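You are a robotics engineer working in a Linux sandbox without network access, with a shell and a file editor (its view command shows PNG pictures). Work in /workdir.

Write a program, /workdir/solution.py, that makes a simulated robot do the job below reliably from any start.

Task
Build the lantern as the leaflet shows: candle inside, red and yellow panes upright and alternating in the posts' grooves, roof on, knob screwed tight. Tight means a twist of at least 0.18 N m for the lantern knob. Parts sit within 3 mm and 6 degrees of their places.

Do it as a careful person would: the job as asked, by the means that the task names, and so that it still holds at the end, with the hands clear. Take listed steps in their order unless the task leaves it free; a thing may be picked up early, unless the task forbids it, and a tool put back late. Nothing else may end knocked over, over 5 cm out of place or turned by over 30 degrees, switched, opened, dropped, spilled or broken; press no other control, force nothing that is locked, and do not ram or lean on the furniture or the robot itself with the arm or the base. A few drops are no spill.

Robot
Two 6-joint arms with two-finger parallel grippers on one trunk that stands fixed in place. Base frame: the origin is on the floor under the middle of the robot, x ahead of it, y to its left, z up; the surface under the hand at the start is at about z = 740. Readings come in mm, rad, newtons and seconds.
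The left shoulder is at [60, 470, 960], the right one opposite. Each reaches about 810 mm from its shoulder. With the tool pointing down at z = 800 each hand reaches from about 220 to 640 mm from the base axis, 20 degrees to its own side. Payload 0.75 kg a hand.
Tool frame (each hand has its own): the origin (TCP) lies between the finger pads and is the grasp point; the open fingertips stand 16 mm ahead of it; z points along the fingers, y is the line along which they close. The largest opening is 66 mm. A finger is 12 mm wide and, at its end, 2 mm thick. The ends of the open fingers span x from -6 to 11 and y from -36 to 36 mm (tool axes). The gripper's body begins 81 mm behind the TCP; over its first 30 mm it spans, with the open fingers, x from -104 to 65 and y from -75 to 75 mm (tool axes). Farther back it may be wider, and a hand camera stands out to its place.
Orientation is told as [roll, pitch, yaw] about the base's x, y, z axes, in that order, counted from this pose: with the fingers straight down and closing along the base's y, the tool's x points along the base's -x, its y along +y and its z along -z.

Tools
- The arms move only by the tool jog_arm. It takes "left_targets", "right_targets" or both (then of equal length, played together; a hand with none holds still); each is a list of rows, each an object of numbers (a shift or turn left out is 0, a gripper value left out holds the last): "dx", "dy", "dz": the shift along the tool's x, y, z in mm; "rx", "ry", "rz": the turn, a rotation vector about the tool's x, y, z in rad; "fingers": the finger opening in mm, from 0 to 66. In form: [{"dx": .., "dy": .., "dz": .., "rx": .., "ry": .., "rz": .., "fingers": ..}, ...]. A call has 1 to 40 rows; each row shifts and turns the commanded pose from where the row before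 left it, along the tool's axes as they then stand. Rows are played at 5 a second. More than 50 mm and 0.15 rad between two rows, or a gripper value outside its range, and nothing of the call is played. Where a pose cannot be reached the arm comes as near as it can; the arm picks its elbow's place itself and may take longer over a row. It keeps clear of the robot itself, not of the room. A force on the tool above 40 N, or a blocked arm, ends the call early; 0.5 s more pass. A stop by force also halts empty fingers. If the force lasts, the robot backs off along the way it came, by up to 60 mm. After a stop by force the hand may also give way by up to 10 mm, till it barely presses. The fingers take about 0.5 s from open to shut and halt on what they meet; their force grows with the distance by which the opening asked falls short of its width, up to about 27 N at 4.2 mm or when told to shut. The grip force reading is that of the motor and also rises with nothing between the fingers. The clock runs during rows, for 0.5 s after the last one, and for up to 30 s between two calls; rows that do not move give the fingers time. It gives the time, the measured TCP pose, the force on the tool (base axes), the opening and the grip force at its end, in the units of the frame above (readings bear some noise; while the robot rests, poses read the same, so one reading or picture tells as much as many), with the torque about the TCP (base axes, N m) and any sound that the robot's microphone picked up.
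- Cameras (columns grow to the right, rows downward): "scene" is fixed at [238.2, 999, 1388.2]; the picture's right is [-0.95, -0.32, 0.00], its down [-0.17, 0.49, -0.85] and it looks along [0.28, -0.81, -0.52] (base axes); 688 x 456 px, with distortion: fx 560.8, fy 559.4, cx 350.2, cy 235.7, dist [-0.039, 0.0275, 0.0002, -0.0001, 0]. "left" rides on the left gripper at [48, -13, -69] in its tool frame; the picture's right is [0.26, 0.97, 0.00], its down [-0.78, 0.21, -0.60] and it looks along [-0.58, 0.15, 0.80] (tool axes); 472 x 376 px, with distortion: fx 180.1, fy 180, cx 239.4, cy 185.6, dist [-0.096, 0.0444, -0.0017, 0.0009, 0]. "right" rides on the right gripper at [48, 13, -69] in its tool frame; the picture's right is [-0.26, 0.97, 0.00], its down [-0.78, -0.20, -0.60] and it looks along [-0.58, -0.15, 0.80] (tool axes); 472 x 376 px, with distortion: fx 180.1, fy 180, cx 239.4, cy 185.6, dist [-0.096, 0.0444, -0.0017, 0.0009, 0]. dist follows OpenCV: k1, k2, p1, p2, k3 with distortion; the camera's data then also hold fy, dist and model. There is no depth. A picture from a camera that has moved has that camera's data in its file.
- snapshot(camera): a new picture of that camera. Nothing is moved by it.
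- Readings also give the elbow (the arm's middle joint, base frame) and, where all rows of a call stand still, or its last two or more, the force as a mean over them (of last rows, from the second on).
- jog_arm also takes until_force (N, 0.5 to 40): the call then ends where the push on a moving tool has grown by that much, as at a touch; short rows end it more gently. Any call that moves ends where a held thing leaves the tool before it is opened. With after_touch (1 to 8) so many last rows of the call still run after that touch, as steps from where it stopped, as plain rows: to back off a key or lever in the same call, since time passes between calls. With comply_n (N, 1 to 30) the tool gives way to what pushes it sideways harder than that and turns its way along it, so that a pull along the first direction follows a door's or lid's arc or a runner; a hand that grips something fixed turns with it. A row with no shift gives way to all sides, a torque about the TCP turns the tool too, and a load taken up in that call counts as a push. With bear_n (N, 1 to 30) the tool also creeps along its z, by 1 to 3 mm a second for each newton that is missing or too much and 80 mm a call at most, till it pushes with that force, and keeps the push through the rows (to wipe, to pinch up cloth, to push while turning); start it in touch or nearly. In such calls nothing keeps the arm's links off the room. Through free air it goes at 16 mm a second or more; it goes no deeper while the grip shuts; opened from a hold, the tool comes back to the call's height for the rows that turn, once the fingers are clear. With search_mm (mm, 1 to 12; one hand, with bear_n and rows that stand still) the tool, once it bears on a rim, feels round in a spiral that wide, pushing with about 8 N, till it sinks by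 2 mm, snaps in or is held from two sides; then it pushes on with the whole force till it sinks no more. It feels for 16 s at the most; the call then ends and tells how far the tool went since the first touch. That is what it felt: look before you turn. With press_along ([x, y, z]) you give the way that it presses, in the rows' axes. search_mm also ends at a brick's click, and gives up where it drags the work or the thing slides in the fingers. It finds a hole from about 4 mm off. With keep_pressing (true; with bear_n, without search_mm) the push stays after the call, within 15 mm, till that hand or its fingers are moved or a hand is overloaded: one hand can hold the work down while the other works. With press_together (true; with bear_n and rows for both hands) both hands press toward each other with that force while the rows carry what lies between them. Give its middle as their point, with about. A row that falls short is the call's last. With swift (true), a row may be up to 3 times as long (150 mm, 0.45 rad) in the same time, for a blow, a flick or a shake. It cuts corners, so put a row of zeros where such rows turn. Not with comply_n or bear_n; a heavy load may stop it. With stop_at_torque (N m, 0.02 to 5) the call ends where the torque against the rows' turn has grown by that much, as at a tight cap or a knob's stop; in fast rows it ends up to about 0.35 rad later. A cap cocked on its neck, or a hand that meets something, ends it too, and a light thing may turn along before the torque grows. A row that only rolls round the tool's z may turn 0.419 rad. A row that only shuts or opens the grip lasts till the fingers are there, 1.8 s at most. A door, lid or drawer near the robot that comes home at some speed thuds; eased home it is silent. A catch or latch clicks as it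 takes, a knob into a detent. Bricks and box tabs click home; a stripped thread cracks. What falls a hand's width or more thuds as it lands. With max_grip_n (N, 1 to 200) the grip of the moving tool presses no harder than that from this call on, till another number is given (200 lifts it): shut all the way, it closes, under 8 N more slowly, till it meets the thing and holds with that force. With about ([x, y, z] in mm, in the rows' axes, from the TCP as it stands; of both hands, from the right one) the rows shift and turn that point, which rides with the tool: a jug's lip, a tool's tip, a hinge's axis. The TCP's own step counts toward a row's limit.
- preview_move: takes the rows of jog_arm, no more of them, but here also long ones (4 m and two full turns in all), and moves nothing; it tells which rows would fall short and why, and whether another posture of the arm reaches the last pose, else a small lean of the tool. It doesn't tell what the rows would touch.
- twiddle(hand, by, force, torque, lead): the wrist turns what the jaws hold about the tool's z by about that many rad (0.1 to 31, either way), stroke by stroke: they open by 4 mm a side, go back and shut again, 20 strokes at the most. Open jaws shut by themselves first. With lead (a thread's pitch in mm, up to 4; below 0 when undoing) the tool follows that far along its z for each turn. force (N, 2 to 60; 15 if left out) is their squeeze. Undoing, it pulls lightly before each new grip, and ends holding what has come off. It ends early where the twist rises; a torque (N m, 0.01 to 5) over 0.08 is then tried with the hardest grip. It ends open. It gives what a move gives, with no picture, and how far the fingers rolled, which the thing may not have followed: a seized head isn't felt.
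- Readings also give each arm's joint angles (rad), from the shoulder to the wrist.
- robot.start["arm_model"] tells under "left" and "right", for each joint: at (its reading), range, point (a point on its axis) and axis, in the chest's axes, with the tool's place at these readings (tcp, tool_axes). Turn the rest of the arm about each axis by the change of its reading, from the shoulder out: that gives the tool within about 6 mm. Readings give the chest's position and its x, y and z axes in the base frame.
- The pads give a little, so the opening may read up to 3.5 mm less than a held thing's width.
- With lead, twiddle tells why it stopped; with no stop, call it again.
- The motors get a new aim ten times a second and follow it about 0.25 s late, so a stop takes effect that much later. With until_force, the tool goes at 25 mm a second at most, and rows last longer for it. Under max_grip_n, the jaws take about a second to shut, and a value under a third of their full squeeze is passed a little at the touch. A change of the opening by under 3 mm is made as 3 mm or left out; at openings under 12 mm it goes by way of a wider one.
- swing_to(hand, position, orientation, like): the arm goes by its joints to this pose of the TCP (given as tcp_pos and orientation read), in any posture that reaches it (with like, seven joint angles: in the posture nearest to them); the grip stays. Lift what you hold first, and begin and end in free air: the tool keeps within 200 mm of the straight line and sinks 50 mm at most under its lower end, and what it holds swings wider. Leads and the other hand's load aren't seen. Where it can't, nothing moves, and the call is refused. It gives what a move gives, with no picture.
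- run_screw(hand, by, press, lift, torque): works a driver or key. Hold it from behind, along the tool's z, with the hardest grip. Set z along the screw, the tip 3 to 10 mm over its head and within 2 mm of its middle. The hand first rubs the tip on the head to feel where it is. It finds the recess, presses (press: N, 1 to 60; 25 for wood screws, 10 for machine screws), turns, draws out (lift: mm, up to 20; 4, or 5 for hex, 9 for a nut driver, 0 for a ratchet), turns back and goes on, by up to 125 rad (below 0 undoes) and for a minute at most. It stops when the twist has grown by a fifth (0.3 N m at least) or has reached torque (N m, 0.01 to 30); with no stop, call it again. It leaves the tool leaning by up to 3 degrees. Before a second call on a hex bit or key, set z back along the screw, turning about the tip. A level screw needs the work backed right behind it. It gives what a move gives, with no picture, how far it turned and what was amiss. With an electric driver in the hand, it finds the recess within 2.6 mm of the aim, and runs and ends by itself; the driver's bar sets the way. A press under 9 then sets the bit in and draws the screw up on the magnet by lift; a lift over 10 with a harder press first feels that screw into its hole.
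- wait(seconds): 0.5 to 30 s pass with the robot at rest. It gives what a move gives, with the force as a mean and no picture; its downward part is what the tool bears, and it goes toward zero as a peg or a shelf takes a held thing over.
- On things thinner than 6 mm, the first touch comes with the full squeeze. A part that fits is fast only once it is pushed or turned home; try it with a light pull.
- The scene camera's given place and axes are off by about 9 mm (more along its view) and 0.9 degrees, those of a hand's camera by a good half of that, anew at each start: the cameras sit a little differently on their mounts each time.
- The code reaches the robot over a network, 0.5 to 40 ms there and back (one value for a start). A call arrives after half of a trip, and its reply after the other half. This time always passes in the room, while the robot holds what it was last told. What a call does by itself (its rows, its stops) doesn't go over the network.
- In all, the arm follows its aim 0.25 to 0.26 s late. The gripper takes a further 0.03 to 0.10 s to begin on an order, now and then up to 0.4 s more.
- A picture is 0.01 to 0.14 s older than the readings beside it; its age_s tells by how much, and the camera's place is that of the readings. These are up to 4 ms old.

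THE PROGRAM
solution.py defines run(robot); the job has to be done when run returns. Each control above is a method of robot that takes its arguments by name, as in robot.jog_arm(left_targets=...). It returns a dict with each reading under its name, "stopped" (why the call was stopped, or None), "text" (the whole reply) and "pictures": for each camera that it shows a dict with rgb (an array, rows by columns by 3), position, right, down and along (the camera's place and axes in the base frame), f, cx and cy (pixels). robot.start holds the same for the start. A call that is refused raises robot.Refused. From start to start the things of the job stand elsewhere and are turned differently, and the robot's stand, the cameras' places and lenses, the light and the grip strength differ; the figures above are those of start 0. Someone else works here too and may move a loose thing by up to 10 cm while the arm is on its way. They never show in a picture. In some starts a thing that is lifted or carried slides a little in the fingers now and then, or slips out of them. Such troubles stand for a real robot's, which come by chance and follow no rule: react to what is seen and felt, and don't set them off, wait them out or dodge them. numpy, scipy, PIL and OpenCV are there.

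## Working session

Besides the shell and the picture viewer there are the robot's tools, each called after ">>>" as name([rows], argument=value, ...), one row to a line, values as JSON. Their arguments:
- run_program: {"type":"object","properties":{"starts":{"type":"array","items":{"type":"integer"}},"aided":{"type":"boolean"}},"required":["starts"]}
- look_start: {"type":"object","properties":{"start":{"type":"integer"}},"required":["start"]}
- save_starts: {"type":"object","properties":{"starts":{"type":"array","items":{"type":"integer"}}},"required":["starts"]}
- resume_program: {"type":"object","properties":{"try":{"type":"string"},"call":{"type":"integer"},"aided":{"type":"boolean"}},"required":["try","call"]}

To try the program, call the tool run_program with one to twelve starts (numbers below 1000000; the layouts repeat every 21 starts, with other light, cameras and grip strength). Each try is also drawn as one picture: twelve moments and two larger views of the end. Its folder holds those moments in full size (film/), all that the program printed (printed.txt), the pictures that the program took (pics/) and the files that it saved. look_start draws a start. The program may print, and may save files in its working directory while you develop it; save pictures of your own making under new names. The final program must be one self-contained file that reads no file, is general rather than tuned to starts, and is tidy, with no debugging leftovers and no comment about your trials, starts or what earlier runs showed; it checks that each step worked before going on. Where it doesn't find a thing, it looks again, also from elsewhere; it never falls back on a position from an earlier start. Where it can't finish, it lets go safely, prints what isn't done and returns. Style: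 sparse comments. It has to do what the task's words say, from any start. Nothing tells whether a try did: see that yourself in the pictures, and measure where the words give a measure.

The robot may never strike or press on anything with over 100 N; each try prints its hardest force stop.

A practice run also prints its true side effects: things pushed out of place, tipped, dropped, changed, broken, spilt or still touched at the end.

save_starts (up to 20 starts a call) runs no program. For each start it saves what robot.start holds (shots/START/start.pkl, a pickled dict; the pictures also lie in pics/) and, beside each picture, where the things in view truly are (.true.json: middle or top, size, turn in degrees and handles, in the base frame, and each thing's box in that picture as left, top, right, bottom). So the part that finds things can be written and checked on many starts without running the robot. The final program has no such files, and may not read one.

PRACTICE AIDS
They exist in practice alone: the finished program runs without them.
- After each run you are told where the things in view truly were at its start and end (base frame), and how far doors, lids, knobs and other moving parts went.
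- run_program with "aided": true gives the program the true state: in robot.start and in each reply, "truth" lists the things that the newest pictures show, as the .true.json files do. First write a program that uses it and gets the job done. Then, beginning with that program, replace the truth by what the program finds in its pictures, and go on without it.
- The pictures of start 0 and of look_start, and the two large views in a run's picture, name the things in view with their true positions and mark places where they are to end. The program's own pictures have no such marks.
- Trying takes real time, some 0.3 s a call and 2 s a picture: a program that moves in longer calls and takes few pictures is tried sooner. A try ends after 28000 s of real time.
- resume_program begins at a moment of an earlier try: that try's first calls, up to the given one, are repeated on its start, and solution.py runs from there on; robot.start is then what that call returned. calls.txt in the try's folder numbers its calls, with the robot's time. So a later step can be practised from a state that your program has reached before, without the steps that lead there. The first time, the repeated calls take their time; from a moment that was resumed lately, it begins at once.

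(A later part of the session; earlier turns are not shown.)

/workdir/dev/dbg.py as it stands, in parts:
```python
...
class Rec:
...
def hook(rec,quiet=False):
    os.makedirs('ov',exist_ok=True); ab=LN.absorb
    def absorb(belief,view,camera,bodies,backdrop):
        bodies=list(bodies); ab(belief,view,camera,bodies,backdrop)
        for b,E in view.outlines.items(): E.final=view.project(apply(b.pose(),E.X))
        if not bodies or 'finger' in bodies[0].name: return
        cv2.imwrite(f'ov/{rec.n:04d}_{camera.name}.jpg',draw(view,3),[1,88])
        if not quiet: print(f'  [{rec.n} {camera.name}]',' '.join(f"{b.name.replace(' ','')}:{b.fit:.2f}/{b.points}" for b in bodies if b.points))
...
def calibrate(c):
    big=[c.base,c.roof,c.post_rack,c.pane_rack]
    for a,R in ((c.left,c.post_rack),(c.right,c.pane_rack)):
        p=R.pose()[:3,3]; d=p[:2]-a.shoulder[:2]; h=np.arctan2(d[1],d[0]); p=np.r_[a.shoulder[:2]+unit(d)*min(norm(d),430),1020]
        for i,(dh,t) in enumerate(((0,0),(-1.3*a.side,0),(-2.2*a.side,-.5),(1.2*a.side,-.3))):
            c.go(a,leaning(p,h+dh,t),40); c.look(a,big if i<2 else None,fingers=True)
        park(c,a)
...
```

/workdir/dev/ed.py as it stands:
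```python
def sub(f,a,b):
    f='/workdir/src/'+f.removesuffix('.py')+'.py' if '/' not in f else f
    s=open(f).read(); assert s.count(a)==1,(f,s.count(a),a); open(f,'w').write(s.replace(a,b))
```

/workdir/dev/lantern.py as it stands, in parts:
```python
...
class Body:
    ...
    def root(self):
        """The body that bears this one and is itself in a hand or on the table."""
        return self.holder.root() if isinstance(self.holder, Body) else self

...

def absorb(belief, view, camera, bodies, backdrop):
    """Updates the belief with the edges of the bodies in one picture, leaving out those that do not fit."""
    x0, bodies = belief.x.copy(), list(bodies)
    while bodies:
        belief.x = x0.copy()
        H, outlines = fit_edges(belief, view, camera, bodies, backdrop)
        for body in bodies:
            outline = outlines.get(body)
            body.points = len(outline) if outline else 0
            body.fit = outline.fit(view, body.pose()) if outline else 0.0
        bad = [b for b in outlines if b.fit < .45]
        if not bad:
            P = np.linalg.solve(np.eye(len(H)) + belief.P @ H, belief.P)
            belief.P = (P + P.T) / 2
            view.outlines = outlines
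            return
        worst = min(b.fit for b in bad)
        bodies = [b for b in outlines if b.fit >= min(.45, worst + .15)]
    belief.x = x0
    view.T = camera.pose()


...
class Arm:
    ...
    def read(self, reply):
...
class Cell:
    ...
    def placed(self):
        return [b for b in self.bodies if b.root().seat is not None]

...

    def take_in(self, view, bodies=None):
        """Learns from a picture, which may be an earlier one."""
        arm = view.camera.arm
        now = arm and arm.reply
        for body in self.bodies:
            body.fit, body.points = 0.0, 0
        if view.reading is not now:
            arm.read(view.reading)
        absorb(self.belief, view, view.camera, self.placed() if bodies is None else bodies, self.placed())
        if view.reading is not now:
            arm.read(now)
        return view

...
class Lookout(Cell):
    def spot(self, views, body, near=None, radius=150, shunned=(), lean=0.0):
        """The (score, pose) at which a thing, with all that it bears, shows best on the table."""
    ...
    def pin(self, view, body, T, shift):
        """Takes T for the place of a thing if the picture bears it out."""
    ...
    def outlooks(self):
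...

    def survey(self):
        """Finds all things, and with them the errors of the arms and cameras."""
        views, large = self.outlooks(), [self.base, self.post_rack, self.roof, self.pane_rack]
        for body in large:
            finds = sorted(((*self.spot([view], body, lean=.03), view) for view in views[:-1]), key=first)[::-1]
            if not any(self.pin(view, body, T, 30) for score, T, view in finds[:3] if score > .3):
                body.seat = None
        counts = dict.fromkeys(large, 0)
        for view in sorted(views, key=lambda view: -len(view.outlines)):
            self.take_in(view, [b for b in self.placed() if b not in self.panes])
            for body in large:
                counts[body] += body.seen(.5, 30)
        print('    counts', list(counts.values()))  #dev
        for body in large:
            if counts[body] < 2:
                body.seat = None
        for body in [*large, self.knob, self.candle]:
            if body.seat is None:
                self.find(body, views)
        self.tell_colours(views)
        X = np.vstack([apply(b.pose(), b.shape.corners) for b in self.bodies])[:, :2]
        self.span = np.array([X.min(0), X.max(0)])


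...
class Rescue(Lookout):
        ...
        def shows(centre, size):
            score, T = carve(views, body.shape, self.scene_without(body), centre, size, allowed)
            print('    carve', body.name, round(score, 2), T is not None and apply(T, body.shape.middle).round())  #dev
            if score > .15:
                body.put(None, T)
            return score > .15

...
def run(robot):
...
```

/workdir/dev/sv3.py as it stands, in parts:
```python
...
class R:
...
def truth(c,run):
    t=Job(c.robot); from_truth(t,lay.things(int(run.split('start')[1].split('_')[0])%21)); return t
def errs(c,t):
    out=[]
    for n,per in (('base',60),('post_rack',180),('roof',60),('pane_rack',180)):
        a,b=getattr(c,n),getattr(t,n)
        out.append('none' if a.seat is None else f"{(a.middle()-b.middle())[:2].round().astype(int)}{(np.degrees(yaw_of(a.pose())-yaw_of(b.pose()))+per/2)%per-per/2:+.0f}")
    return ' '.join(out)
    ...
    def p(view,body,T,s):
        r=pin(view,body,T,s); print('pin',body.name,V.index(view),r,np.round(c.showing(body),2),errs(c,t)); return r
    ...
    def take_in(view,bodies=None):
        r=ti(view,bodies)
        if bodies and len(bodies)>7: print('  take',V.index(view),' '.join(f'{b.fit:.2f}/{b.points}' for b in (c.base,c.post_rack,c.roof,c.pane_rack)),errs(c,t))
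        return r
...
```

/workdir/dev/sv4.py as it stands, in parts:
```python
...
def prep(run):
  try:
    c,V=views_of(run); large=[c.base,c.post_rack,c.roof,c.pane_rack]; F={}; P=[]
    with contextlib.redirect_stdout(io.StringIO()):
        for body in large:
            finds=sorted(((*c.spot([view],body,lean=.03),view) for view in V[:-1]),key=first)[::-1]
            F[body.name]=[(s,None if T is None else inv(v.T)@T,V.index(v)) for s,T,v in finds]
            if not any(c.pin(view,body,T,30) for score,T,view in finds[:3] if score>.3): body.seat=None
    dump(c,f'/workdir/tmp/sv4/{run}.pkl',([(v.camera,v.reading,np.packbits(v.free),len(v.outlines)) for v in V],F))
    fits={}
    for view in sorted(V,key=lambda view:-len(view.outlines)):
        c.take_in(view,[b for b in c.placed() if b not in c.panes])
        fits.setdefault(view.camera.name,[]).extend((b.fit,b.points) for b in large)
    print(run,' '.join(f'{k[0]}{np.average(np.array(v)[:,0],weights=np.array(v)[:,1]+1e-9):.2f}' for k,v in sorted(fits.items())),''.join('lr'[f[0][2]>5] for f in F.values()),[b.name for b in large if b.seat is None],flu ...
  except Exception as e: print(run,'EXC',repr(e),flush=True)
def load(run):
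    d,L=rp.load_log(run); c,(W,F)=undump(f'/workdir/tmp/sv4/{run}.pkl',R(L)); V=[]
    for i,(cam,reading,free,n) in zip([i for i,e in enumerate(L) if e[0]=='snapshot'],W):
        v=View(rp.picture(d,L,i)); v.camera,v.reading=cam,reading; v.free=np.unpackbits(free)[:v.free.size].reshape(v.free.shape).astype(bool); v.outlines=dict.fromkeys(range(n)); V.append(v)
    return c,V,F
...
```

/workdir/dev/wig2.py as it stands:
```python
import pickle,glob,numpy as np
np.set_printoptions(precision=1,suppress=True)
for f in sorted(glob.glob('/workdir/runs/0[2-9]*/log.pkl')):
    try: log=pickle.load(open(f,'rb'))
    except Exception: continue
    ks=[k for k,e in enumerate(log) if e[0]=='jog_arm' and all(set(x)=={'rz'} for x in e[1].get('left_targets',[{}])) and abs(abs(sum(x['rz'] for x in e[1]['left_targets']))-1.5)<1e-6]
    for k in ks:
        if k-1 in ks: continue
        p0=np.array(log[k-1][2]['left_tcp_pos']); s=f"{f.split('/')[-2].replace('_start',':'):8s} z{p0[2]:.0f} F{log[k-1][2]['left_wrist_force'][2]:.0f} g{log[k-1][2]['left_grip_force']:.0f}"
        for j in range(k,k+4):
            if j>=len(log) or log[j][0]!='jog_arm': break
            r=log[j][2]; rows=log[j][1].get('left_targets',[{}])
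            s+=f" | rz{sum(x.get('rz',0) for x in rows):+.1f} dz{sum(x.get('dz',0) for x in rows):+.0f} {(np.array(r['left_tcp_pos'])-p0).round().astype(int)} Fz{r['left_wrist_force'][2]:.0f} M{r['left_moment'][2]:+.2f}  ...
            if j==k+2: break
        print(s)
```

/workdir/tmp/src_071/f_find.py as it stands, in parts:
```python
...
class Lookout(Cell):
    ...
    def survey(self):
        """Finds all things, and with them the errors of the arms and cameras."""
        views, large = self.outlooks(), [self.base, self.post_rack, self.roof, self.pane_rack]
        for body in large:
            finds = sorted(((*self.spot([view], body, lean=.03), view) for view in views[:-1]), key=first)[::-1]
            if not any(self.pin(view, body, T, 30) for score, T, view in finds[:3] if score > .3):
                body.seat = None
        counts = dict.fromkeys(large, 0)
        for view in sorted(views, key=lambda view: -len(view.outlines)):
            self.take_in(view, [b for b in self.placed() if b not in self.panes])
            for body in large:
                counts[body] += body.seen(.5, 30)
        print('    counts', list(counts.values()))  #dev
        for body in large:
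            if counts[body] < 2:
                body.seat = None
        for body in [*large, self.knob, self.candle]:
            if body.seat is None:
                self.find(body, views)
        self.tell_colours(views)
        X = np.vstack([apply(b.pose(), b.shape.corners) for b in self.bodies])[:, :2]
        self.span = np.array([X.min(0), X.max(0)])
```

```bash
cd /workdir/dev; python3 - <<'E'
from ed import *
sub('f_find','''    def survey(self):
        """Finds all things, and with them the errors of the arms and cameras."""
        views, large = self.outlooks(), [self.base, self.post_rack, self.roof, self.pane_rack]
        for body in large:
            finds = sorted(((*self.spot([view], body, lean=.03), view) for view in views[:-1]), key=first)[::-1]
            if not any(self.pin(view, body, T, 30) for score, T, view in finds[:3] if score > .3):
                body.seat = None
        counts = dict.fromkeys(large, 0)
        for view in sorted(views, key=lambda view: -len(view.outlines)):
            self.take_in(view, [b for b in self.placed() if b not in self.panes])
            for body in large:
                counts[body] += body.seen(.5, 30)
        print('    counts', list(counts.values()))  #dev
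        for body in large:
            if counts[body] < 2:
                body.seat = None
''','''    def calibrate(self, views, large):
        """Learns the errors of one camera and its arm; returns in how many of its pictures each large thing shows.

        The first match decides all later ones, so it begins anew with another until the pictures agree."""
        belief, x, P, tries = self.belief, self.belief.x, self.belief.P, []
        things = [b for b in self.placed() if b not in self.panes]
        for lead, k in product([None, *large], range(len(views))):
            belief.x, belief.P, fits = x.copy(), P.copy(), []
            self.take_in(views[k], [b for b in things if b.root() is lead])
            for view in views[k:] + views[:k]:
                self.take_in(view, things)
                fits.append([(body.fit, body.points + 1e-6, body.seen(.5, 30)) for body in large])
            fits, points, seen = np.transpose(fits)
            tries.append((np.average(fits, weights=points), belief.x, belief.P, seen.sum(1)))
            if tries[-1][0] > .75:
                break
        print('    calibrated', views[0].camera.name, np.round([t[0] for t in tries], 2))  #dev
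        _, belief.x, belief.P, counts = max(tries, key=first)
        return counts

    def survey(self):
        """Finds all things, and with them the errors of the arms and cameras."""
        views, large, worth = self.outlooks(), [self.base, self.post_rack, self.roof, self.pane_rack], Counter()
        for body in large:
            finds = sorted(((*self.spot([view], body, lean=.03), view) for view in views[:-1]), key=first)[::-1]
            worth.update({view: score ** 2 for score, _, view in finds})
            if not any(self.pin(view, body, T, 30) for score, T, view in finds[:3] if score > .3):
                body.seat = None
        ranked = sorted(views, key=lambda view: -worth[view])
        counts = sum(self.calibrate([view for view in ranked if view.camera is camera], large)
                     for camera in (self.left.camera, self.right.camera, self.scene))
        print('    counts', counts)  #dev
        for body, count in zip(large, counts):
            if count < 2:
                body.seat = None
''')
E
cat build.py; sleep 420; cat ../tmp/sv4.txt | tail -n +27
```

```text
import glob,re,sys
def build(final=False):
    s='\n\n'.join(open(f).read() for f in sorted(glob.glob('/workdir/src/*.py')))
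    if final: s=''.join(l for l in s.splitlines(True) if not l.rstrip().endswith('#dev'))
    return s
if __name__=='__main__':
    open('/workdir/dev/lantern.py','w').write(build())
    if 'final' in sys.argv: open('/workdir/solution.py','w').write(build(True))
061_start133 l0.94 r0.88 s0.96 lllr []
062_start132 l0.93 r0.91 s0.90 lllr []
062_start117 l0.94 r0.94 s0.94 lllr []
061_start115 l0.87 r0.93 s0.92 lllr []
058_start113 l0.94 r0.93 s0.99 lllr []
055_start112 l0.92 r0.90 s0.93 rllr []
061_start111 l0.93 r0.90 s0.97 lllr []
062_start108 l0.94 r0.91 s0.88 lllr []
061_start105 l0.93 r0.93 s0.96 llll []
062_start107 l0.91 r0.90 s0.90 lllr []
058_start101 l0.93 r0.92 s0.98 lllr []
061_start104 l0.95 r0.94 s0.94 lllr []
058_start100 l0.96 r0.94 s0.96 llll []
058_start99 l0.92 r0.91 s0.90 lllr []
048_start97 EXC IndexError('list index out of range')
043_start93 EXC IndexError('list index out of range')
058_start98 l0.92 r0.90 s0.95 llll []
058_start92 l0.92 r0.94 s0.95 lllr []
051_start91 l0.94 r0.88 s0.92 lllr []
053_start85 l0.94 r0.92 s0.83 lllr []
053_start83 l0.95 r0.92 s0.90 lllr []
056_start81 l0.94 r0.95 s0.96 lllr []
056_start80 l0.91 r0.93 s0.93 lllr []
056_start79 l0.95 r0.95 s0.97 lllr []
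056_start78 l0.91 r0.93 s0.93 llll []
043_start76 EXC IndexError('list index out of range')
056_start77 l0.91 r0.92 s0.99 llll []
056_start74 l0.92 r0.94 s0.97 lllr []
042_start72 EXC IndexError('list index out of range')
043_start70 EXC IndexError('list index out of range')
043_start69 EXC IndexError('list index out of range')
055_start73 l0.89 r0.93 s0.95 lllr []
055_start66 l0.92 r0.91 s0.82 lllr []
055_start65 l0.92 r0.94 s0.90 lllr []
043_start63 EXC IndexError('list index out of range')
055_start64 l0.92 r0.94 s0.84 lllr []
048_start61 EXC IndexError('list index out of range')
048_start60 EXC IndexError('list index out of range')
048_start59 EXC IndexError('list index out of range')
048_start58 EXC IndexError('list index out of range')
042_start54 EXC IndexError('list index out of range')
042_start51 EXC IndexError('list index out of range')
042_start50 EXC IndexError('list index out of range')
042_start49 EXC IndexError('list index out of range')
038_start48 EXC IndexError('list index out of range')
043_start46 EXC IndexError('list index out of range')
033_start42 EXC IndexError('list index out of range')
051_start62 l0.94 r0.92 s0.93 lllr []
037_start40 EXC IndexError('list index out of range')
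032_start39 EXC IndexError('list index out of range')
053_start41 l0.94 r0.95 s0.95 lllr []
032_start37 EXC IndexError('list index out of range')
053_start38 l0.91 r0.92 s0.95 lllr []
032_start35 EXC IndexError('list index out of range')
055_start36 l0.90 r0.89 s0.99 lllr []
033_start33 EXC IndexError('list index out of range')
033_start32 EXC IndexError('list index out of range')
032_start31 EXC IndexError('list index out of range')
032_start29 EXC IndexError('list index out of range')
033_start28 EXC IndexError('list index out of range')
032_start26 EXC IndexError('list index out of range')
033_start22 EXC IndexError('list index out of range')
031_start19 EXC IndexError('list index out of range')
030_start18 EXC IndexError('list index out of range')
031_start17 EXC IndexError('list index out of range')
028_start16 EXC IndexError('list index out of range')
031_start15 EXC IndexError('list index out of range')
028_start14 EXC IndexError('list index out of range')
031_start13 EXC IndexError('list index out of range')
028_start12 EXC IndexError('list index out of range')
031_start11 EXC IndexError('list index out of range')
027_start10 EXC IndexError('list index out of range')
027_start9 EXC IndexError('list index out of range')
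027_start8 EXC IndexError('list index out of range')
031_start7 EXC IndexError('list index out of range')
027_start6 EXC IndexError('list index out of range')
026_start5 EXC IndexError('list index out of range')
026_start4 EXC IndexError('list index out of range')
030_start3 EXC IndexError('list index out of range')
026_start2 EXC IndexError('list index out of range')
030_start1 EXC IndexError('list index out of range')
026_start0 EXC IndexError('list index out of range')
053_start34 l0.90 r0.89 s0.94 lllr []
```

```bash
cd /workdir/dev; python3 - <<'E'
from ed import *
import re
s=open('/workdir/src/f_find.py').read()
a=s.index('    def calibrate('); b=s.index('        for body in [*large, self.knob, self.candle]:')
s=s[:a]+'''    def calibrate(self, views, large):
        """Learns the errors of the arms and cameras; returns in how many pictures each large thing shows.

        An arm's first match decides its later ones, so it begins anew with the next picture until all agree."""
        belief, x, P, tries = self.belief, self.belief.x, self.belief.P, []
        for k in range(len(views)):
            belief.x, belief.P, fitting, points, counts = x.copy(), P.copy(), Counter(), Counter(), Counter()
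            for view in views[k:] + views[:k]:
                self.take_in(view, [b for b in self.placed() if b not in self.panes])
                fitting[view.camera] += sum(body.fit * body.points for body in large)
                points[view.camera] += sum(body.points for body in large)
                counts.update(body for body in large if body.seen(.5, 30))
            shares = [fitting[camera] / max(points[camera], 1) for camera in points]
            tries.append((sum(shares), belief.x, belief.P, counts))
            print('    calibrated', np.round(shares, 2), list(counts.values()))  #dev
            if min(shares) > .75:
                break
        _, belief.x, belief.P, counts = max(tries, key=first)
        return counts

    def survey(self):
        """Finds all things, and with them the errors of the arms and cameras."""
        views, large, worth = self.outlooks(), [self.base, self.post_rack, self.roof, self.pane_rack], Counter()
        for body in large:
            finds = sorted(((*self.spot([view], body, lean=.03), view) for view in views[:-1]), key=first)[::-1]
            worth.update({view: score ** 2 for score, _, view in finds})
            if not any(self.pin(view, body, T, 30) for score, T, view in finds[:3] if score > .3):
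                body.seat = None
        counts = self.calibrate(sorted(views, key=lambda view: -worth[view]), large)
        for body in large:
            if counts[body] < 2:
                body.seat = None
'''+s[b:]
open('/workdir/src/f_find.py','w').write(s)
E
python3 build.py; cat > sv5.py <<'E'
from sv4 import *
K=float(sys.argv[1]); SEED=int(sys.argv[2])
def one(run):
    c,V,F=load(run); large=[c.base,c.post_rack,c.roof,c.pane_rack]; b=c.belief
    w,U=np.linalg.eigh(b.P); b.x=b.x+K*U@(np.sqrt(np.maximum(w,0))*np.random.default_rng([SEED,int(run.split('start')[1])]).normal(size=len(w)))
    x,P=b.x.copy(),b.P.copy(); fits={}
    for view in sorted(V,key=lambda view:-len(view.outlines)) if K else ():
        c.take_in(view,[b for b in c.placed() if b not in c.panes])
        fits.setdefault(view.camera.name,[]).extend((b.fit,b.points) for b in large)
    old=' '.join(f'{k[0]}{np.average(np.array(v)[:,0],weights=np.array(v)[:,1]+1e-9):.2f}' for k,v in sorted(fits.items()))
    b.x,b.P=x,P; worth=Counter()
    for f in F.values(): worth.update({V[i]:s**2 for s,T,i in f})
    o=io.StringIO()
    with contextlib.redirect_stdout(o): c.calibrate(sorted(V,key=lambda v:-worth[v]),large)
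    L=o.getvalue().replace('    calibrated ','').splitlines()
    print(run.split('start')[1],old,'|',len(L),L[-1] if len(L)<13 else ' '.join(l.split(']')[0] for l in L),flush=True)
if __name__=='__main__':
    from multiprocessing import Pool
    R_=sorted(f[:-4] for f in os.listdir('/workdir/tmp/sv4'))
    if len(sys.argv)>3: R_=[r for r in R_ if r.split('start')[1] in sys.argv[3:]]
    with Pool(2) as p: p.map(one,R_,1)
E
python3 sv5.py 0 0 | tr '\n' ';'
```

```text
91  | 1 [0.94 0.89 0.92] [10, 5, 9, 8];62  | 1 [0.92 0.91 0.93] [10, 7, 9, 10];34  | 1 [0.9  0.89 0.94] [11, 9, 9, 6];38  | 1 [0.91 0.92 0.95] [10, 5, 9, 9];41  | 1 [0.93 0.95 0.94] [10, 7, 9, 10];83  | 1 [0.93 0.91 0.9 ] [10, 7, 9, 10];85  | 1 [0.94 0.92 0.83] [10, 6, 9, 8];112  | 1 [0.92 0.9  0.93] [10, 6, 10, 9];36  | 1 [0.9  0.89 0.99] [10, 6, 8, 12];64  | 1 [0.93 0.94 0.84] [9, 5, 9, 7];65  | 1 [0.92 0.93 0.9 ] [8, 6, 10, 10];66  | 1 [0.92 0.91 0.82] [10, 5, 9, 9];73  | 1 [0.89 0.93 0.95] [10, 6, 8, 8];74  | 1 [0.91 0.93 0.97] [10, 6, 9, 10];77  | 1 [0.91 0.92 0.99] [10, 6, 7, 10];78  | 1 [0.9  0.93 0.93] [10, 6, 8, 11];79  | 1 [0.94 0.94 0.97] [10, 6, 8, 10];80  | 1 [0.91 0.93 0.93] [10, 5, 10, 8];81  | 1 [0.94 0.95 0.96] [9, 5, 9, 9];100  | 1 [0.95 0.95 0.96] [10, 6, 8, 10];101  | 1 [0.93 0.92 0.98] [10, 4, 9, 10];113  | 1 [0.93 0.93 0.99] [10, 6, 9, 9];92  | 1 [0.91 0.93 0.95] [10, 6, 8, 10];98  | 1 [0.91 0.91 0.95] [10, 5, 7, 11];99  | 1 [0.91 0.9  0.91] [10, 5, 12, 7];104  | 1 [0.94 0.94 0.94] [10, 6, 9, 10];105  | 1 [0.93 0.91 0.96] [10, 5, 7, 10];111  | 1 [0.92 0.91 0.97] [11, 5, 7, 8];115  | 1 [0.87 0.93 0.92] [10, 5, 8, 9];133  | 1 [0.93 0.89 0.96] [11, 5, 10, 10];107  | 1 [0.91 0.9  0.9 ] [9, 5, 10, 8];156  | 1 [0.96 0.96 0.97] [10, 10, 8, 10];108  | 1 [0.94 0.9  0.88] [10, 5, 9, 9];117  |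 1 [0.95 0.94 0.94] [12, 6, 8, 10];132  | 1 [0.93 0.91 0.9 ] [11, 5, 8, 9];136  | 1 [0.89 0.91 0.92] [10, 6, 8, 9];200  | 1 [0.9  0.94 0.99] [9, 5, 9, 10];139  | 1 [0.91 0.9  0.88] [11, 9, 9, 6];201  | 1 [0.94 0.94 0.93] [11, 7, 7, 9];202  | 1 [0.92 0.91 0.94] [12, 9, 9, 7];203  | 1 [0.94 0.9  0.95] [11, 6, 7, 10];204  | 1 [0.89 0.92 0.94] [10, 5, 8, 12];209  | 1 [0.92 0.93 0.94] [10, 7, 10, 10];212  | 1 [0.94 0.9  0.94] [8, 6, 10, 9];213  | 1 [0.92 0.9  0.8 ] [10, 5, 8, 8];214  | 1 [0.94 0.92 0.98] [11, 6, 10, 10];215  | 1 [0.93 0.91 0.91] [11, 8, 10, 10];216  | 1 [0.92 0.96 0.94] [10, 5, 6, 9];217  | 1 [0.92 0.9  0.97] [6, 10, 10, 9];218  | 1 [0.88 0.92 0.97] [10, 5, 9, 10];221  | 1 [0.92 0.92 0.93] [10, 6, 9, 10];219  | 1 [0.95 0.96 0.81] [10, 10, 7, 10];205  | 1 [0.96 0.96 0.98] [10, 8, 10, 6];220  | 1 [0.89 0.93 0.93] [10, 6, 9, 9];223  | 1 [0.94 0.91 0.96] [9, 10, 10, 7];224  | 1 [0.92 0.9  0.93] [9, 6, 7, 10];222  | 3 [0.94 0.93 0.96] [9, 5, 7, 10];225  | 1 [0.91 0.89 0.9 ] [9, 6, 8, 12];
```

```bash
cd /workdir/dev; timeout 570 python3 sv5.py 1.2 0 > ../tmp/sv5.txt; python3 - <<'E'
import re
L=open('/workdir/tmp/sv5.txt').read().splitlines(); print(len(L))
for l in L:
    o=[float(x) for x in re.findall(r'[lrs](\d\.\d\d)',l)]; n=int(l.split('|')[1].split()[0])
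    if min(o)<.75 or n>1: print(l)
E
```

```text
58
77 l0.90 r0.83 s0.99 | 2 [0.9  0.91 0.99] [10, 6, 10, 7]
100 l0.96 r0.71 s0.96 | 1 [0.95 0.94 0.96] [10, 6, 8, 10]
105 l0.94 r0.47 s0.96 | 1 [0.93 0.89 0.96] [10, 5, 7, 10]
111 l0.87 r0.57 s0.80 | 1 [0.91 0.91 0.97] [11, 5, 7, 9]
203 l0.94 r0.68 s0.95 | 1 [0.94 0.9  0.95] [11, 6, 7, 10]
214 l0.94 r0.73 s0.98 | 1 [0.94 0.91 0.98] [11, 6, 10, 10]
205 l0.95 r0.95 s0.98 | 5 [0.95 0.75 0.96] [9, 6, 6, 10]
```

```bash
cd /workdir/dev; python3 - <<'E'
from ed import *
sub('f_find','if min(shares) > .75:','if min(shares) > .85:')
E
python3 build.py; sed -i 's/L\[-1\] if len(L)<13 else/L[-1] if len(L)<2 else/' sv5.py; python3 sv5.py 0 0 222 213 219 66; python3 sv5.py 1.2 0 205 77; timeout 400 python3 sv5.py 2 1 > ../tmp/sv5.txt; python3 - <<'E'
import re
L=open('/workdir/tmp/sv5.txt').read().splitlines(); print(len(L))
for l in L:
    o=[float(x) for x in re.findall(r'[lrs](\d\.\d\d)',l)]; n=int(l.split('|')[1].split()[0])
    T=[[float(x) for x in t.split(']')[0].split()] for t in l.split('|')[1].split('[')[1:] if '.' in t]
    if min(o)<.8 or n>1: print(l.split('|')[0],n,T[0],max(T,key=sum))
E
```

```text
66  | 8 [0.92 0.91 0.82 [0.92 0.92 0.83 [0.92 0.92 0.82 [0.92 0.92 0.83 [0.93 0.92 0.83 [0.92 0.92 0.83 [0.92 0.92 0.84 [0.95 0.86 0.93
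213  | 10 [0.92 0.9  0.8  [0.92 0.9  0.81 [0.92 0.9  0.8  [0.92 0.9  0.81 [0.92 0.91 0.8  [0.92 0.91 0.82 [0.92 0.82 0.92 [0.94 0.84 0.93 [0.84 0.84 0.92 [0.92 0.85 0.92
222  | 3 [0.89 0.71 0.85 [0.89 0.71 0.83 [0.94 0.93 0.96
219  | 13 [0.95 0.96 0.81 [0.96 0.94 0.81 [0.96 0.94 0.82 [0.95 0.95 0.82 [0.94 0.95 0.81 [0.94 0.95 0.82 [0.94 0.95 0.82 [0.95 0.94 0.83 [0.94 0.95 0.83 [0.95 0.83 0.95 [0.96 0.83 0.94 [0.96 0.84 0.94 [0.83 0.94 0.95
77 l0.90 r0.83 s0.99 | 2 [0.9  0.21 0.99 [0.9  0.91 0.99
205 l0.95 r0.95 s0.98 | 7 [0.96 0.7  0.98 [0.95 0.18 0.98 [0.95 0.18 0.98 [0.95 0.17 0.97 [0.95 0.75 0.96 [0.95 0.31 0.96 [0.97 0.98 0.95
58
62 l0.93 r0.92 s0.93  2 [0.88, 0.73, 0.84] [0.91, 0.92, 0.93]
36 l0.81 r0.52 s0.84  2 [0.81, 0.59, 0.83] [0.9, 0.88, 0.99]
85 l0.94 r0.92 s0.14  13 [0.94, 0.92, 0.14] [0.92, 0.25, 0.94]
64 l0.93 r0.94 s0.84  7 [0.92, 0.94, 0.84] [0.94, 0.86, 0.93]
74 l0.89 r0.57 s0.08  4 [0.8, 0.6, 0.85] [0.91, 0.94, 0.97]
66 l0.93 r0.91 s0.82  12 [0.92, 0.91, 0.82] [0.95, 0.84, 0.93]
78 l0.91 r0.78 s0.93  7 [0.91, 0.82, 0.93] [0.86, 0.93, 0.91]
77 l0.90 r0.80 s0.64  13 [0.91, 0.89, 0.47] [0.9, 0.89, 0.49]
81 l0.93 r0.79 s0.96  1 [0.93, 0.95, 0.95] [0.93, 0.95, 0.95]
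101 l0.89 r0.77 s0.84  3 [0.89, 0.79, 0.85] [0.93, 0.93, 0.98]
100 l0.95 r0.27 s0.96  8 [0.95, 0.11, 0.96] [0.94, 0.96, 0.95]
92 l0.91 r0.94 s0.95  2 [0.91, 0.93, 0.3] [0.91, 0.94, 0.95]
105 l0.93 r0.22 s0.96  1 [0.93, 0.88, 0.96] [0.93, 0.88, 0.96]
99 l0.92 r0.91 s0.66  10 [0.91, 0.9, 0.3] [0.92, 0.9, 0.91]
136 l0.80 r0.56 s0.82  10 [0.8, 0.6, 0.82] [0.78, 0.96, 0.9]
201 l0.93 r0.94 s0.93  2 [0.88, 0.66, 0.84] [0.93, 0.94, 0.94]
139 l0.90 r0.91 s0.46  13 [0.88, 0.37, 0.78] [0.88, 0.9, 0.68]
204 l0.79 r0.60 s0.77  2 [0.79, 0.62, 0.77] [0.88, 0.9, 0.94]
212 l0.92 r0.79 s0.93  7 [0.91, 0.67, 0.92] [0.94, 0.91, 0.92]
213 l0.91 r0.92 s0.81  13 [0.89, 0.91, 0.81] [0.93, 0.93, 0.84]
221 l0.92 r0.79 s0.94  1 [0.92, 0.92, 0.93] [0.92, 0.92, 0.93]
220 l0.88 r0.25 s0.92  13 [0.89, 0.18, 0.93] [0.18, 0.96, 0.89]
219 l0.91 r0.64 s0.74  13 [0.94, 0.96, 0.81] [0.94, 0.96, 0.81]
225 l0.92 r0.89 s0.88  2 [0.91, 0.88, 0.85] [0.91, 0.88, 0.86]
223 l0.93 r0.90 s0.26  10 [0.94, 0.91, 0.23] [0.9, 0.86, 0.94]
```

```bash
cd /workdir/dev; cat > sv6.py <<'E'
from sv4 import *
for run,ks in (('072_start219',(0,9)),('071_start213',(0,9)),('073_start222',(0,2))):
  for k in ks:
    c,V,F=load(run); large=[c.base,c.post_rack,c.roof,c.pane_rack]; worth=Counter(); t=truth(c,run)
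    for f in F.values(): worth.update({V[i]:s**2 for s,T,i in f})
    W=sorted(V,key=lambda v:-worth[v]); print(run,k,[(round(f[0][0],2),f[0][2]) for f in F.values()])
    for v in W[k:]+W[:k]:
        c.take_in(v,[b for b in c.placed() if b not in c.panes])
        if min(b.fit for b in large if b.points or b is c.base)<.7 and any(0<b.points and b.fit<.7 for b in large) or v is V[12]: print('  take',V.index(v),' '.join(f'{b.fit:.2f}/{b.points}' for b in large),errs(c,t))
    print('  end',errs(c,t))
E
python3 sv6.py
```

```text
072_start219 0 [(np.float64(0.67), 8), (np.float64(0.83), 8), (np.float64(0.71), 2), (np.float64(0.75), 6)]
  take 12 0.91/301 1.00/91 0.60/322 0.98/127 [3 3]+0 [3 4]+0 [4 4]+0 [3 3]-0
  end [3 3]+0 [3 4]+0 [4 4]+0 [3 3]-0
072_start219 9 [(np.float64(0.67), 8), (np.float64(0.83), 8), (np.float64(0.71), 2), (np.float64(0.75), 6)]
  take 12 0.90/302 1.00/91 0.67/324 0.98/126 [2 3]+0 [2 3]-0 [2 4]-0 [2 3]-0
  end [3 3]-0 [3 4]+0 [4 4]+0 [3 3]-0
071_start213 0 [(np.float64(0.75), 2), (np.float64(0.84), 1), (np.float64(0.83), 4), (np.float64(0.73), 7)]
  take 2 0.89/314 0.00/0 0.78/75 0.64/50 [-1  5]-0 [-2  5]-0 [-2  4]+0 [-1  3]-0
  take 8 0.91/163 0.00/0 0.33/33 0.32/22 [3 7]+0 [0 6]+0 [1 7]+1 [5 5]+0
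  take 12 0.95/245 0.89/80 0.81/168 0.57/186 [3 8]+0 [1 7]+0 [1 7]+1 [4 6]-0
  end [3 8]+0 [1 7]+0 [1 7]+1 [4 6]-0
071_start213 9 [(np.float64(0.75), 2), (np.float64(0.84), 1), (np.float64(0.83), 4), (np.float64(0.73), 7)]
  take 8 0.92/164 0.00/0 0.31/33 0.88/24 [1 7]-0 [2 4]-1 [1 9]+0 [2 7]-1
  take 12 0.95/246 0.91/80 0.86/168 0.70/186 [1 8]+0 [0 6]+0 [0 6]+1 [5 7]-0
  end [3 9]+0 [1 7]+0 [1 8]+1 [5 6]-0
073_start222 0 [(np.float64(0.66), 2), (np.float64(0.87), 1), (np.float64(0.85), 4), (np.float64(0.73), 6)]
  take 2 0.88/277 0.00/0 0.90/93 0.49/89 [-1 -1]+0 [-2  1]-0 [-2  0]-0 [11  1]-3
  take 3 1.00/96 1.00/61 0.74/154 0.49/46 [-1 -1]+0 [-1  0]-0 [-1  0]-0 [11  1]-3
  take 1 1.00/85 1.00/88 0.00/0 0.46/82 [-1 -1]+0 [-1  0]-1 [-1  0]-0 [11  0]-3
  take 9 0.79/182 1.00/13 0.85/80 0.21/85 [-3  3]-0 [-1  6]-1 [0 3]-1 [8 6]-3
  take 6 0.00/17 0.00/0 0.00/0 0.98/131 [-3  2]-1 [0 6]-1 [1 2]-1 [7 5]-3
  take 7 0.00/0 0.00/0 0.00/0 0.48/108 [-3  3]-1 [1 7]-1 [2 3]-1 [6 6]-3
  take 8 0.94/102 1.00/26 0.00/0 0.54/33 [-6  2]-0 [-4  5]-1 [-3  3]-1 [6 5]-2
  take 11 0.00/0 0.00/0 0.00/0 0.55/67 [-6  2]-0 [-4  5]-1 [-3  3]-1 [6 5]-2
  take 12 0.94/256 0.97/79 0.92/175 0.59/174 [-5  3]-0 [-3  6]-1 [-3  4]-1 [8 6]-2
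  end [-5  3]-0 [-3  6]-1 [-3  4]-1 [8 6]-2
073_start222 2 [(np.float64(0.66), 2), (np.float64(0.87), 1), (np.float64(0.85), 4), (np.float64(0.73), 6)]
  take 12 0.95/256 0.97/79 0.92/175 1.00/203 [-2  2]+0 [-2  3]-0 [-2  2]-0 [-4  2]-1
  end [-2  1]+0 [-2  3]-1 [-2  2]-0 [-4  2]-1
```

```bash
cd /workdir/dev; python3 - <<'E'
from ed import *
sub('c_vision','def absorb(belief, view, camera, bodies, backdrop):','def absorb(belief, view, camera, bodies, backdrop, least=.45):')
sub('c_vision','bad = [b for b in outlines if b.fit < .45]','bad = [b for b in outlines if b.fit < least]')
sub('c_vision','if b.fit >= min(.45, worst + .15)]','if b.fit >= min(least, worst + .15)]')
sub('f_cell','def take_in(self, view, bodies=None):','def take_in(self, view, bodies=None, **options):')
sub('f_cell','else bodies, self.placed())','else bodies, self.placed(), **options)')
sub('f_find','''                self.take_in(view, [b for b in self.placed() if b not in self.panes])
                fitting''','''                self.take_in(view, [b for b in self.placed() if b not in self.panes], least=.68)
                fitting''')
sub('f_find','if min(shares) > .85:','if min(shares) > .83:')
s=open('dbg.py').read()
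s=s.replace('def absorb(belief,view,camera,bodies,backdrop):','def absorb(belief,view,camera,bodies,backdrop,**k):').replace('ab(belief,view,camera,bodies,backdrop)\n','ab(belief,view,camera,bodies,backdrop,**k)\n'); open('dbg.py','w').write(s)
E
python3 build.py; cat > sv5s.py <<'E'
import re
L=open('/workdir/tmp/sv5.txt').read().splitlines(); print(len(L))
for l in L:
    n=int(l.split('|')[1].split()[0])
    T=[[float(x) for x in t.split(']')[0].split()] for t in l.split('|')[1].split('[')[1:] if '.' in t]
    if n>1 or min(T[0])<.86: print(l.split('|')[0],n,T[0],max(T,key=sum))
E
sed -i 's/ if K else ():/ if 0 else ():/' sv5.py; timeout 400 python3 sv5.py 2 1 > ../tmp/sv5.txt; python3 sv5s.py; timeout 400 python3 sv5.py 0 1 > ../tmp/sv5.txt; python3 sv5s.py
```

```text
58
62   2 [0.88, 0.71, 0.84] [0.91, 0.92, 0.93]
64   1 [0.93, 0.94, 0.84] [0.93, 0.94, 0.84]
66   5 [0.93, 0.91, 0.82] [0.92, 0.91, 0.86]
85   13 [0.94, 0.92, 0.1] [0.92, 0.17, 0.94]
74   1 [0.84, 0.93, 0.97] [0.84, 0.93, 0.97]
78   3 [0.91, 0.83, 0.51] [0.91, 0.87, 0.84]
100   8 [0.95, 0.7, 0.96] [0.94, 0.96, 0.94]
77   13 [0.91, 0.9, 0.19] [0.9, 0.89, 0.49]
99   10 [0.91, 0.9, 0.27] [0.92, 0.9, 0.91]
136   5 [0.82, 0.69, 0.89] [0.89, 0.83, 0.9]
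212   7 [0.91, 0.67, 0.92] [0.94, 0.9, 0.93]
139   13 [0.88, 0.39, 0.78] [0.86, 0.69, 0.91]
213   6 [0.91, 0.91, 0.82] [0.93, 0.93, 0.84]
220   13 [0.89, 0.21, 0.92] [0.24, 0.89, 0.94]
219   13 [0.94, 0.96, 0.81] [0.94, 0.96, 0.81]
225   2 [0.91, 0.88, 0.83] [0.91, 0.88, 0.86]
223   10 [0.94, 0.91, 0.27] [0.9, 0.86, 0.94]
58
85   1 [0.94, 0.91, 0.83] [0.94, 0.91, 0.83]
64   1 [0.93, 0.94, 0.84] [0.93, 0.94, 0.84]
66   2 [0.92, 0.92, 0.83] [0.92, 0.92, 0.83]
213   8 [0.92, 0.9, 0.81] [0.94, 0.83, 0.92]
219   8 [0.95, 0.96, 0.81] [0.95, 0.96, 0.81]
```

```bash
cd /workdir/dev; python3 - <<'E'
from ed import *
sub('f_find','if min(shares) > .83:','if min(shares) > .82:')
E
cd ..; python3 dev/build.py; python3 dev/wig2.py | grep "^073"; grep -n -A12 "fetch knob" runs/073_start220/out.txt | cut -c1-160; for s in 222 220 223 224 225; do grep -h torques runs/073_start$s/out.txt | cut -c1-130; done; cd dev; python3 sv3.py 073_start205 2>&1 | tail -5
```

```text
073:220  z961 F12 g33 | rz+1.5 dz+0 [0 1 0] Fz11 M+0.11 w27.6 | rz-1.5 dz-41 [ 0  2 20] Fz-0 M-0.08 w27.4 | rz+0.0 dz+9 [ 0  1 20] Fz2 M-0.11 w27.4
073:220  z961 F14 g33 | rz+1.5 dz+0 [ 0  1 -6] Fz3 M+0.19 w28.1 | rz-0.0 dz+4 [ 0  1 -6] Fz12 M-0.05 w28.1 | rz+0.0 dz+0 [  1   1 -11] Fz4 M-0.10 w42.1
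073:223  z958 F7 g23 | rz+1.5 dz+0 [ 1  0 -3] Fz0 M+0.09 w27.6 | rz-0.0 dz+10 [ 1  1 -5] Fz9 M+0.02 w27.6 | rz+0.0 dz-0 [ 1  1 -5] Fz9 M-0.07 w27.6
271:fetch knob 1.4 l-70 [318.  93. 754.]
272-   shut n=468 t=971 err=[ 0.6 -1.8 -1.8] w=27.8
273-    watch base:0.99/130 knob:1.00/32 post r:1.00/47 pane r:1.00/205 []
274-STEP mount_knob call 476
275:fetch knob 7.0 r110>l0 [466. 265. 934.]
276-   shut n=485 t=1013 err=[-0.9  0.2 -1. ] w=27.6
277-    sight ['knob'] 1.0 [0.65]
278-    sight ['knob'] 5 [0.64]
279-   shut n=494 t=1030 err=[ 0.6 -0.5  0.6] w=27.6
280-    pinned knob [0.86 0.85 0.85 0.6  0.85]
281-   over [0. 0.] t=1039 tip=[-0.1  1.2 12. ] rot=[ 0.3 -0.1  0.1] Fz=3.0 inhand=[ 0.  -0.3  0.7  0.3  0.7 -0.1] fit=0.84/78
282-   tried    t=1043 tip=[-0.4  0.9  7.5] rot=[  1.3  -0.9 -85.7] Fz=11.2
283-    pinned knob [0.94 0.88 0.91 0.75 0.91]
284-    sight ['base', 'knob'] 1 [0.97 0.81 0.9 ]
285-   over [0. 0.] t=1050 tip=[ 0.   0.1 12.6] rot=[-0.3  0.3  0.1] Fz=0.1 inhand=[-0.9 -0.1 -0.2 -0.2  4.2 -0.1] fit=0.90/81
286-   tried    t=1056 tip=[0. 2. 1.] rot=[  7.5  -0.1 -84.4] Fz=2.7
287-   home     t=1057 tip=[0.4 2.3 0.9] rot=[  7.7  -0.2 -84.8] Fz=11.5
   torques [0.   0.19 0.17 0.19 0.23 0.29 0.31 0.37 0.4  0.37 0.38 0.29 0.29 0.25 0.21 0.28 0.29 0.33 0.37 0.4  0.42] 20.1
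   torques [0.   0.32 0.4  0.41 0.45 0.45 0.44 0.41 0.31 0.26 0.25 0.18 0.21 0.26 0.18 0.4  0.42 0.41 0.36 0.3  0.26] 33.0
   torques [0.   0.24 0.28 0.32 0.39 0.38 0.41 0.41 0.43 0.43 0.45 0.39 0.25 0.29 0.26 0.33 0.34 0.38 0.13 0.11 0.15] 19.7
   torques [0.   0.27 0.32 0.34 0.35 0.42 0.39 0.39 0.46 0.46 0.47 0.48 0.52 0.51 0.47 0.52 0.42 0.25 0.29 0.33 0.38] 33.8
   torques [0.   0.35 0.42 0.46 0.4  0.33 0.35 0.29 0.24 0.25 0.27 0.22 0.35 0.44 0.44 0.43 0.38 0.31 0.29 0.24 0.22] 28.1
    counts = self.calibrate(sorted(views, key=lambda view: -worth[view]), large)
  File "/workdir/dev/lantern.py", line 1596, in calibrate
    self.take_in(view, [b for b in self.placed() if b not in self.panes], least=.68)
    ~~~~~~~~~~~~^^^^^^^^^^^^^^^^^^^^^^^^^^^^^^^^^^^^^^^^^^^^^^^^^^^^^^^^^^^^^^^^^^^^
TypeError: take_in() got an unexpected keyword argument 'least'
```

```bash
cd /workdir/dev && timeout 500 python3 mock.py 1 15 2>&1 | tail -15; cd /workdir && python3 dev/build.py final && python3 dev/lint.py; wc solution.py; cp solution.py dev/final_074.py
```

```text
15 ok cpu35 move660s | site [462. 259.] cost 0.6 now 3.6 [] base:0.3/l-30 site [462. 259.] cost -5.8 now 0.2 [] candle:3.1/l-48 pane:7.2/r-60>l22 knob:6.6/r-128>l0
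1 ok cpu44 move733s | site [455. 193.] cost 1.2 now inf [] base:0.5/l-30 site [455. 193.] cost -5.5 now 0.5 [] candle:1.1/l-48 pane:7.0/r-60>l22 knob:7.2/r-128>l0
unused def __len__
unused def __getitem__
unused def __lt__
long []
  2632  16343 130951 solution.py
```

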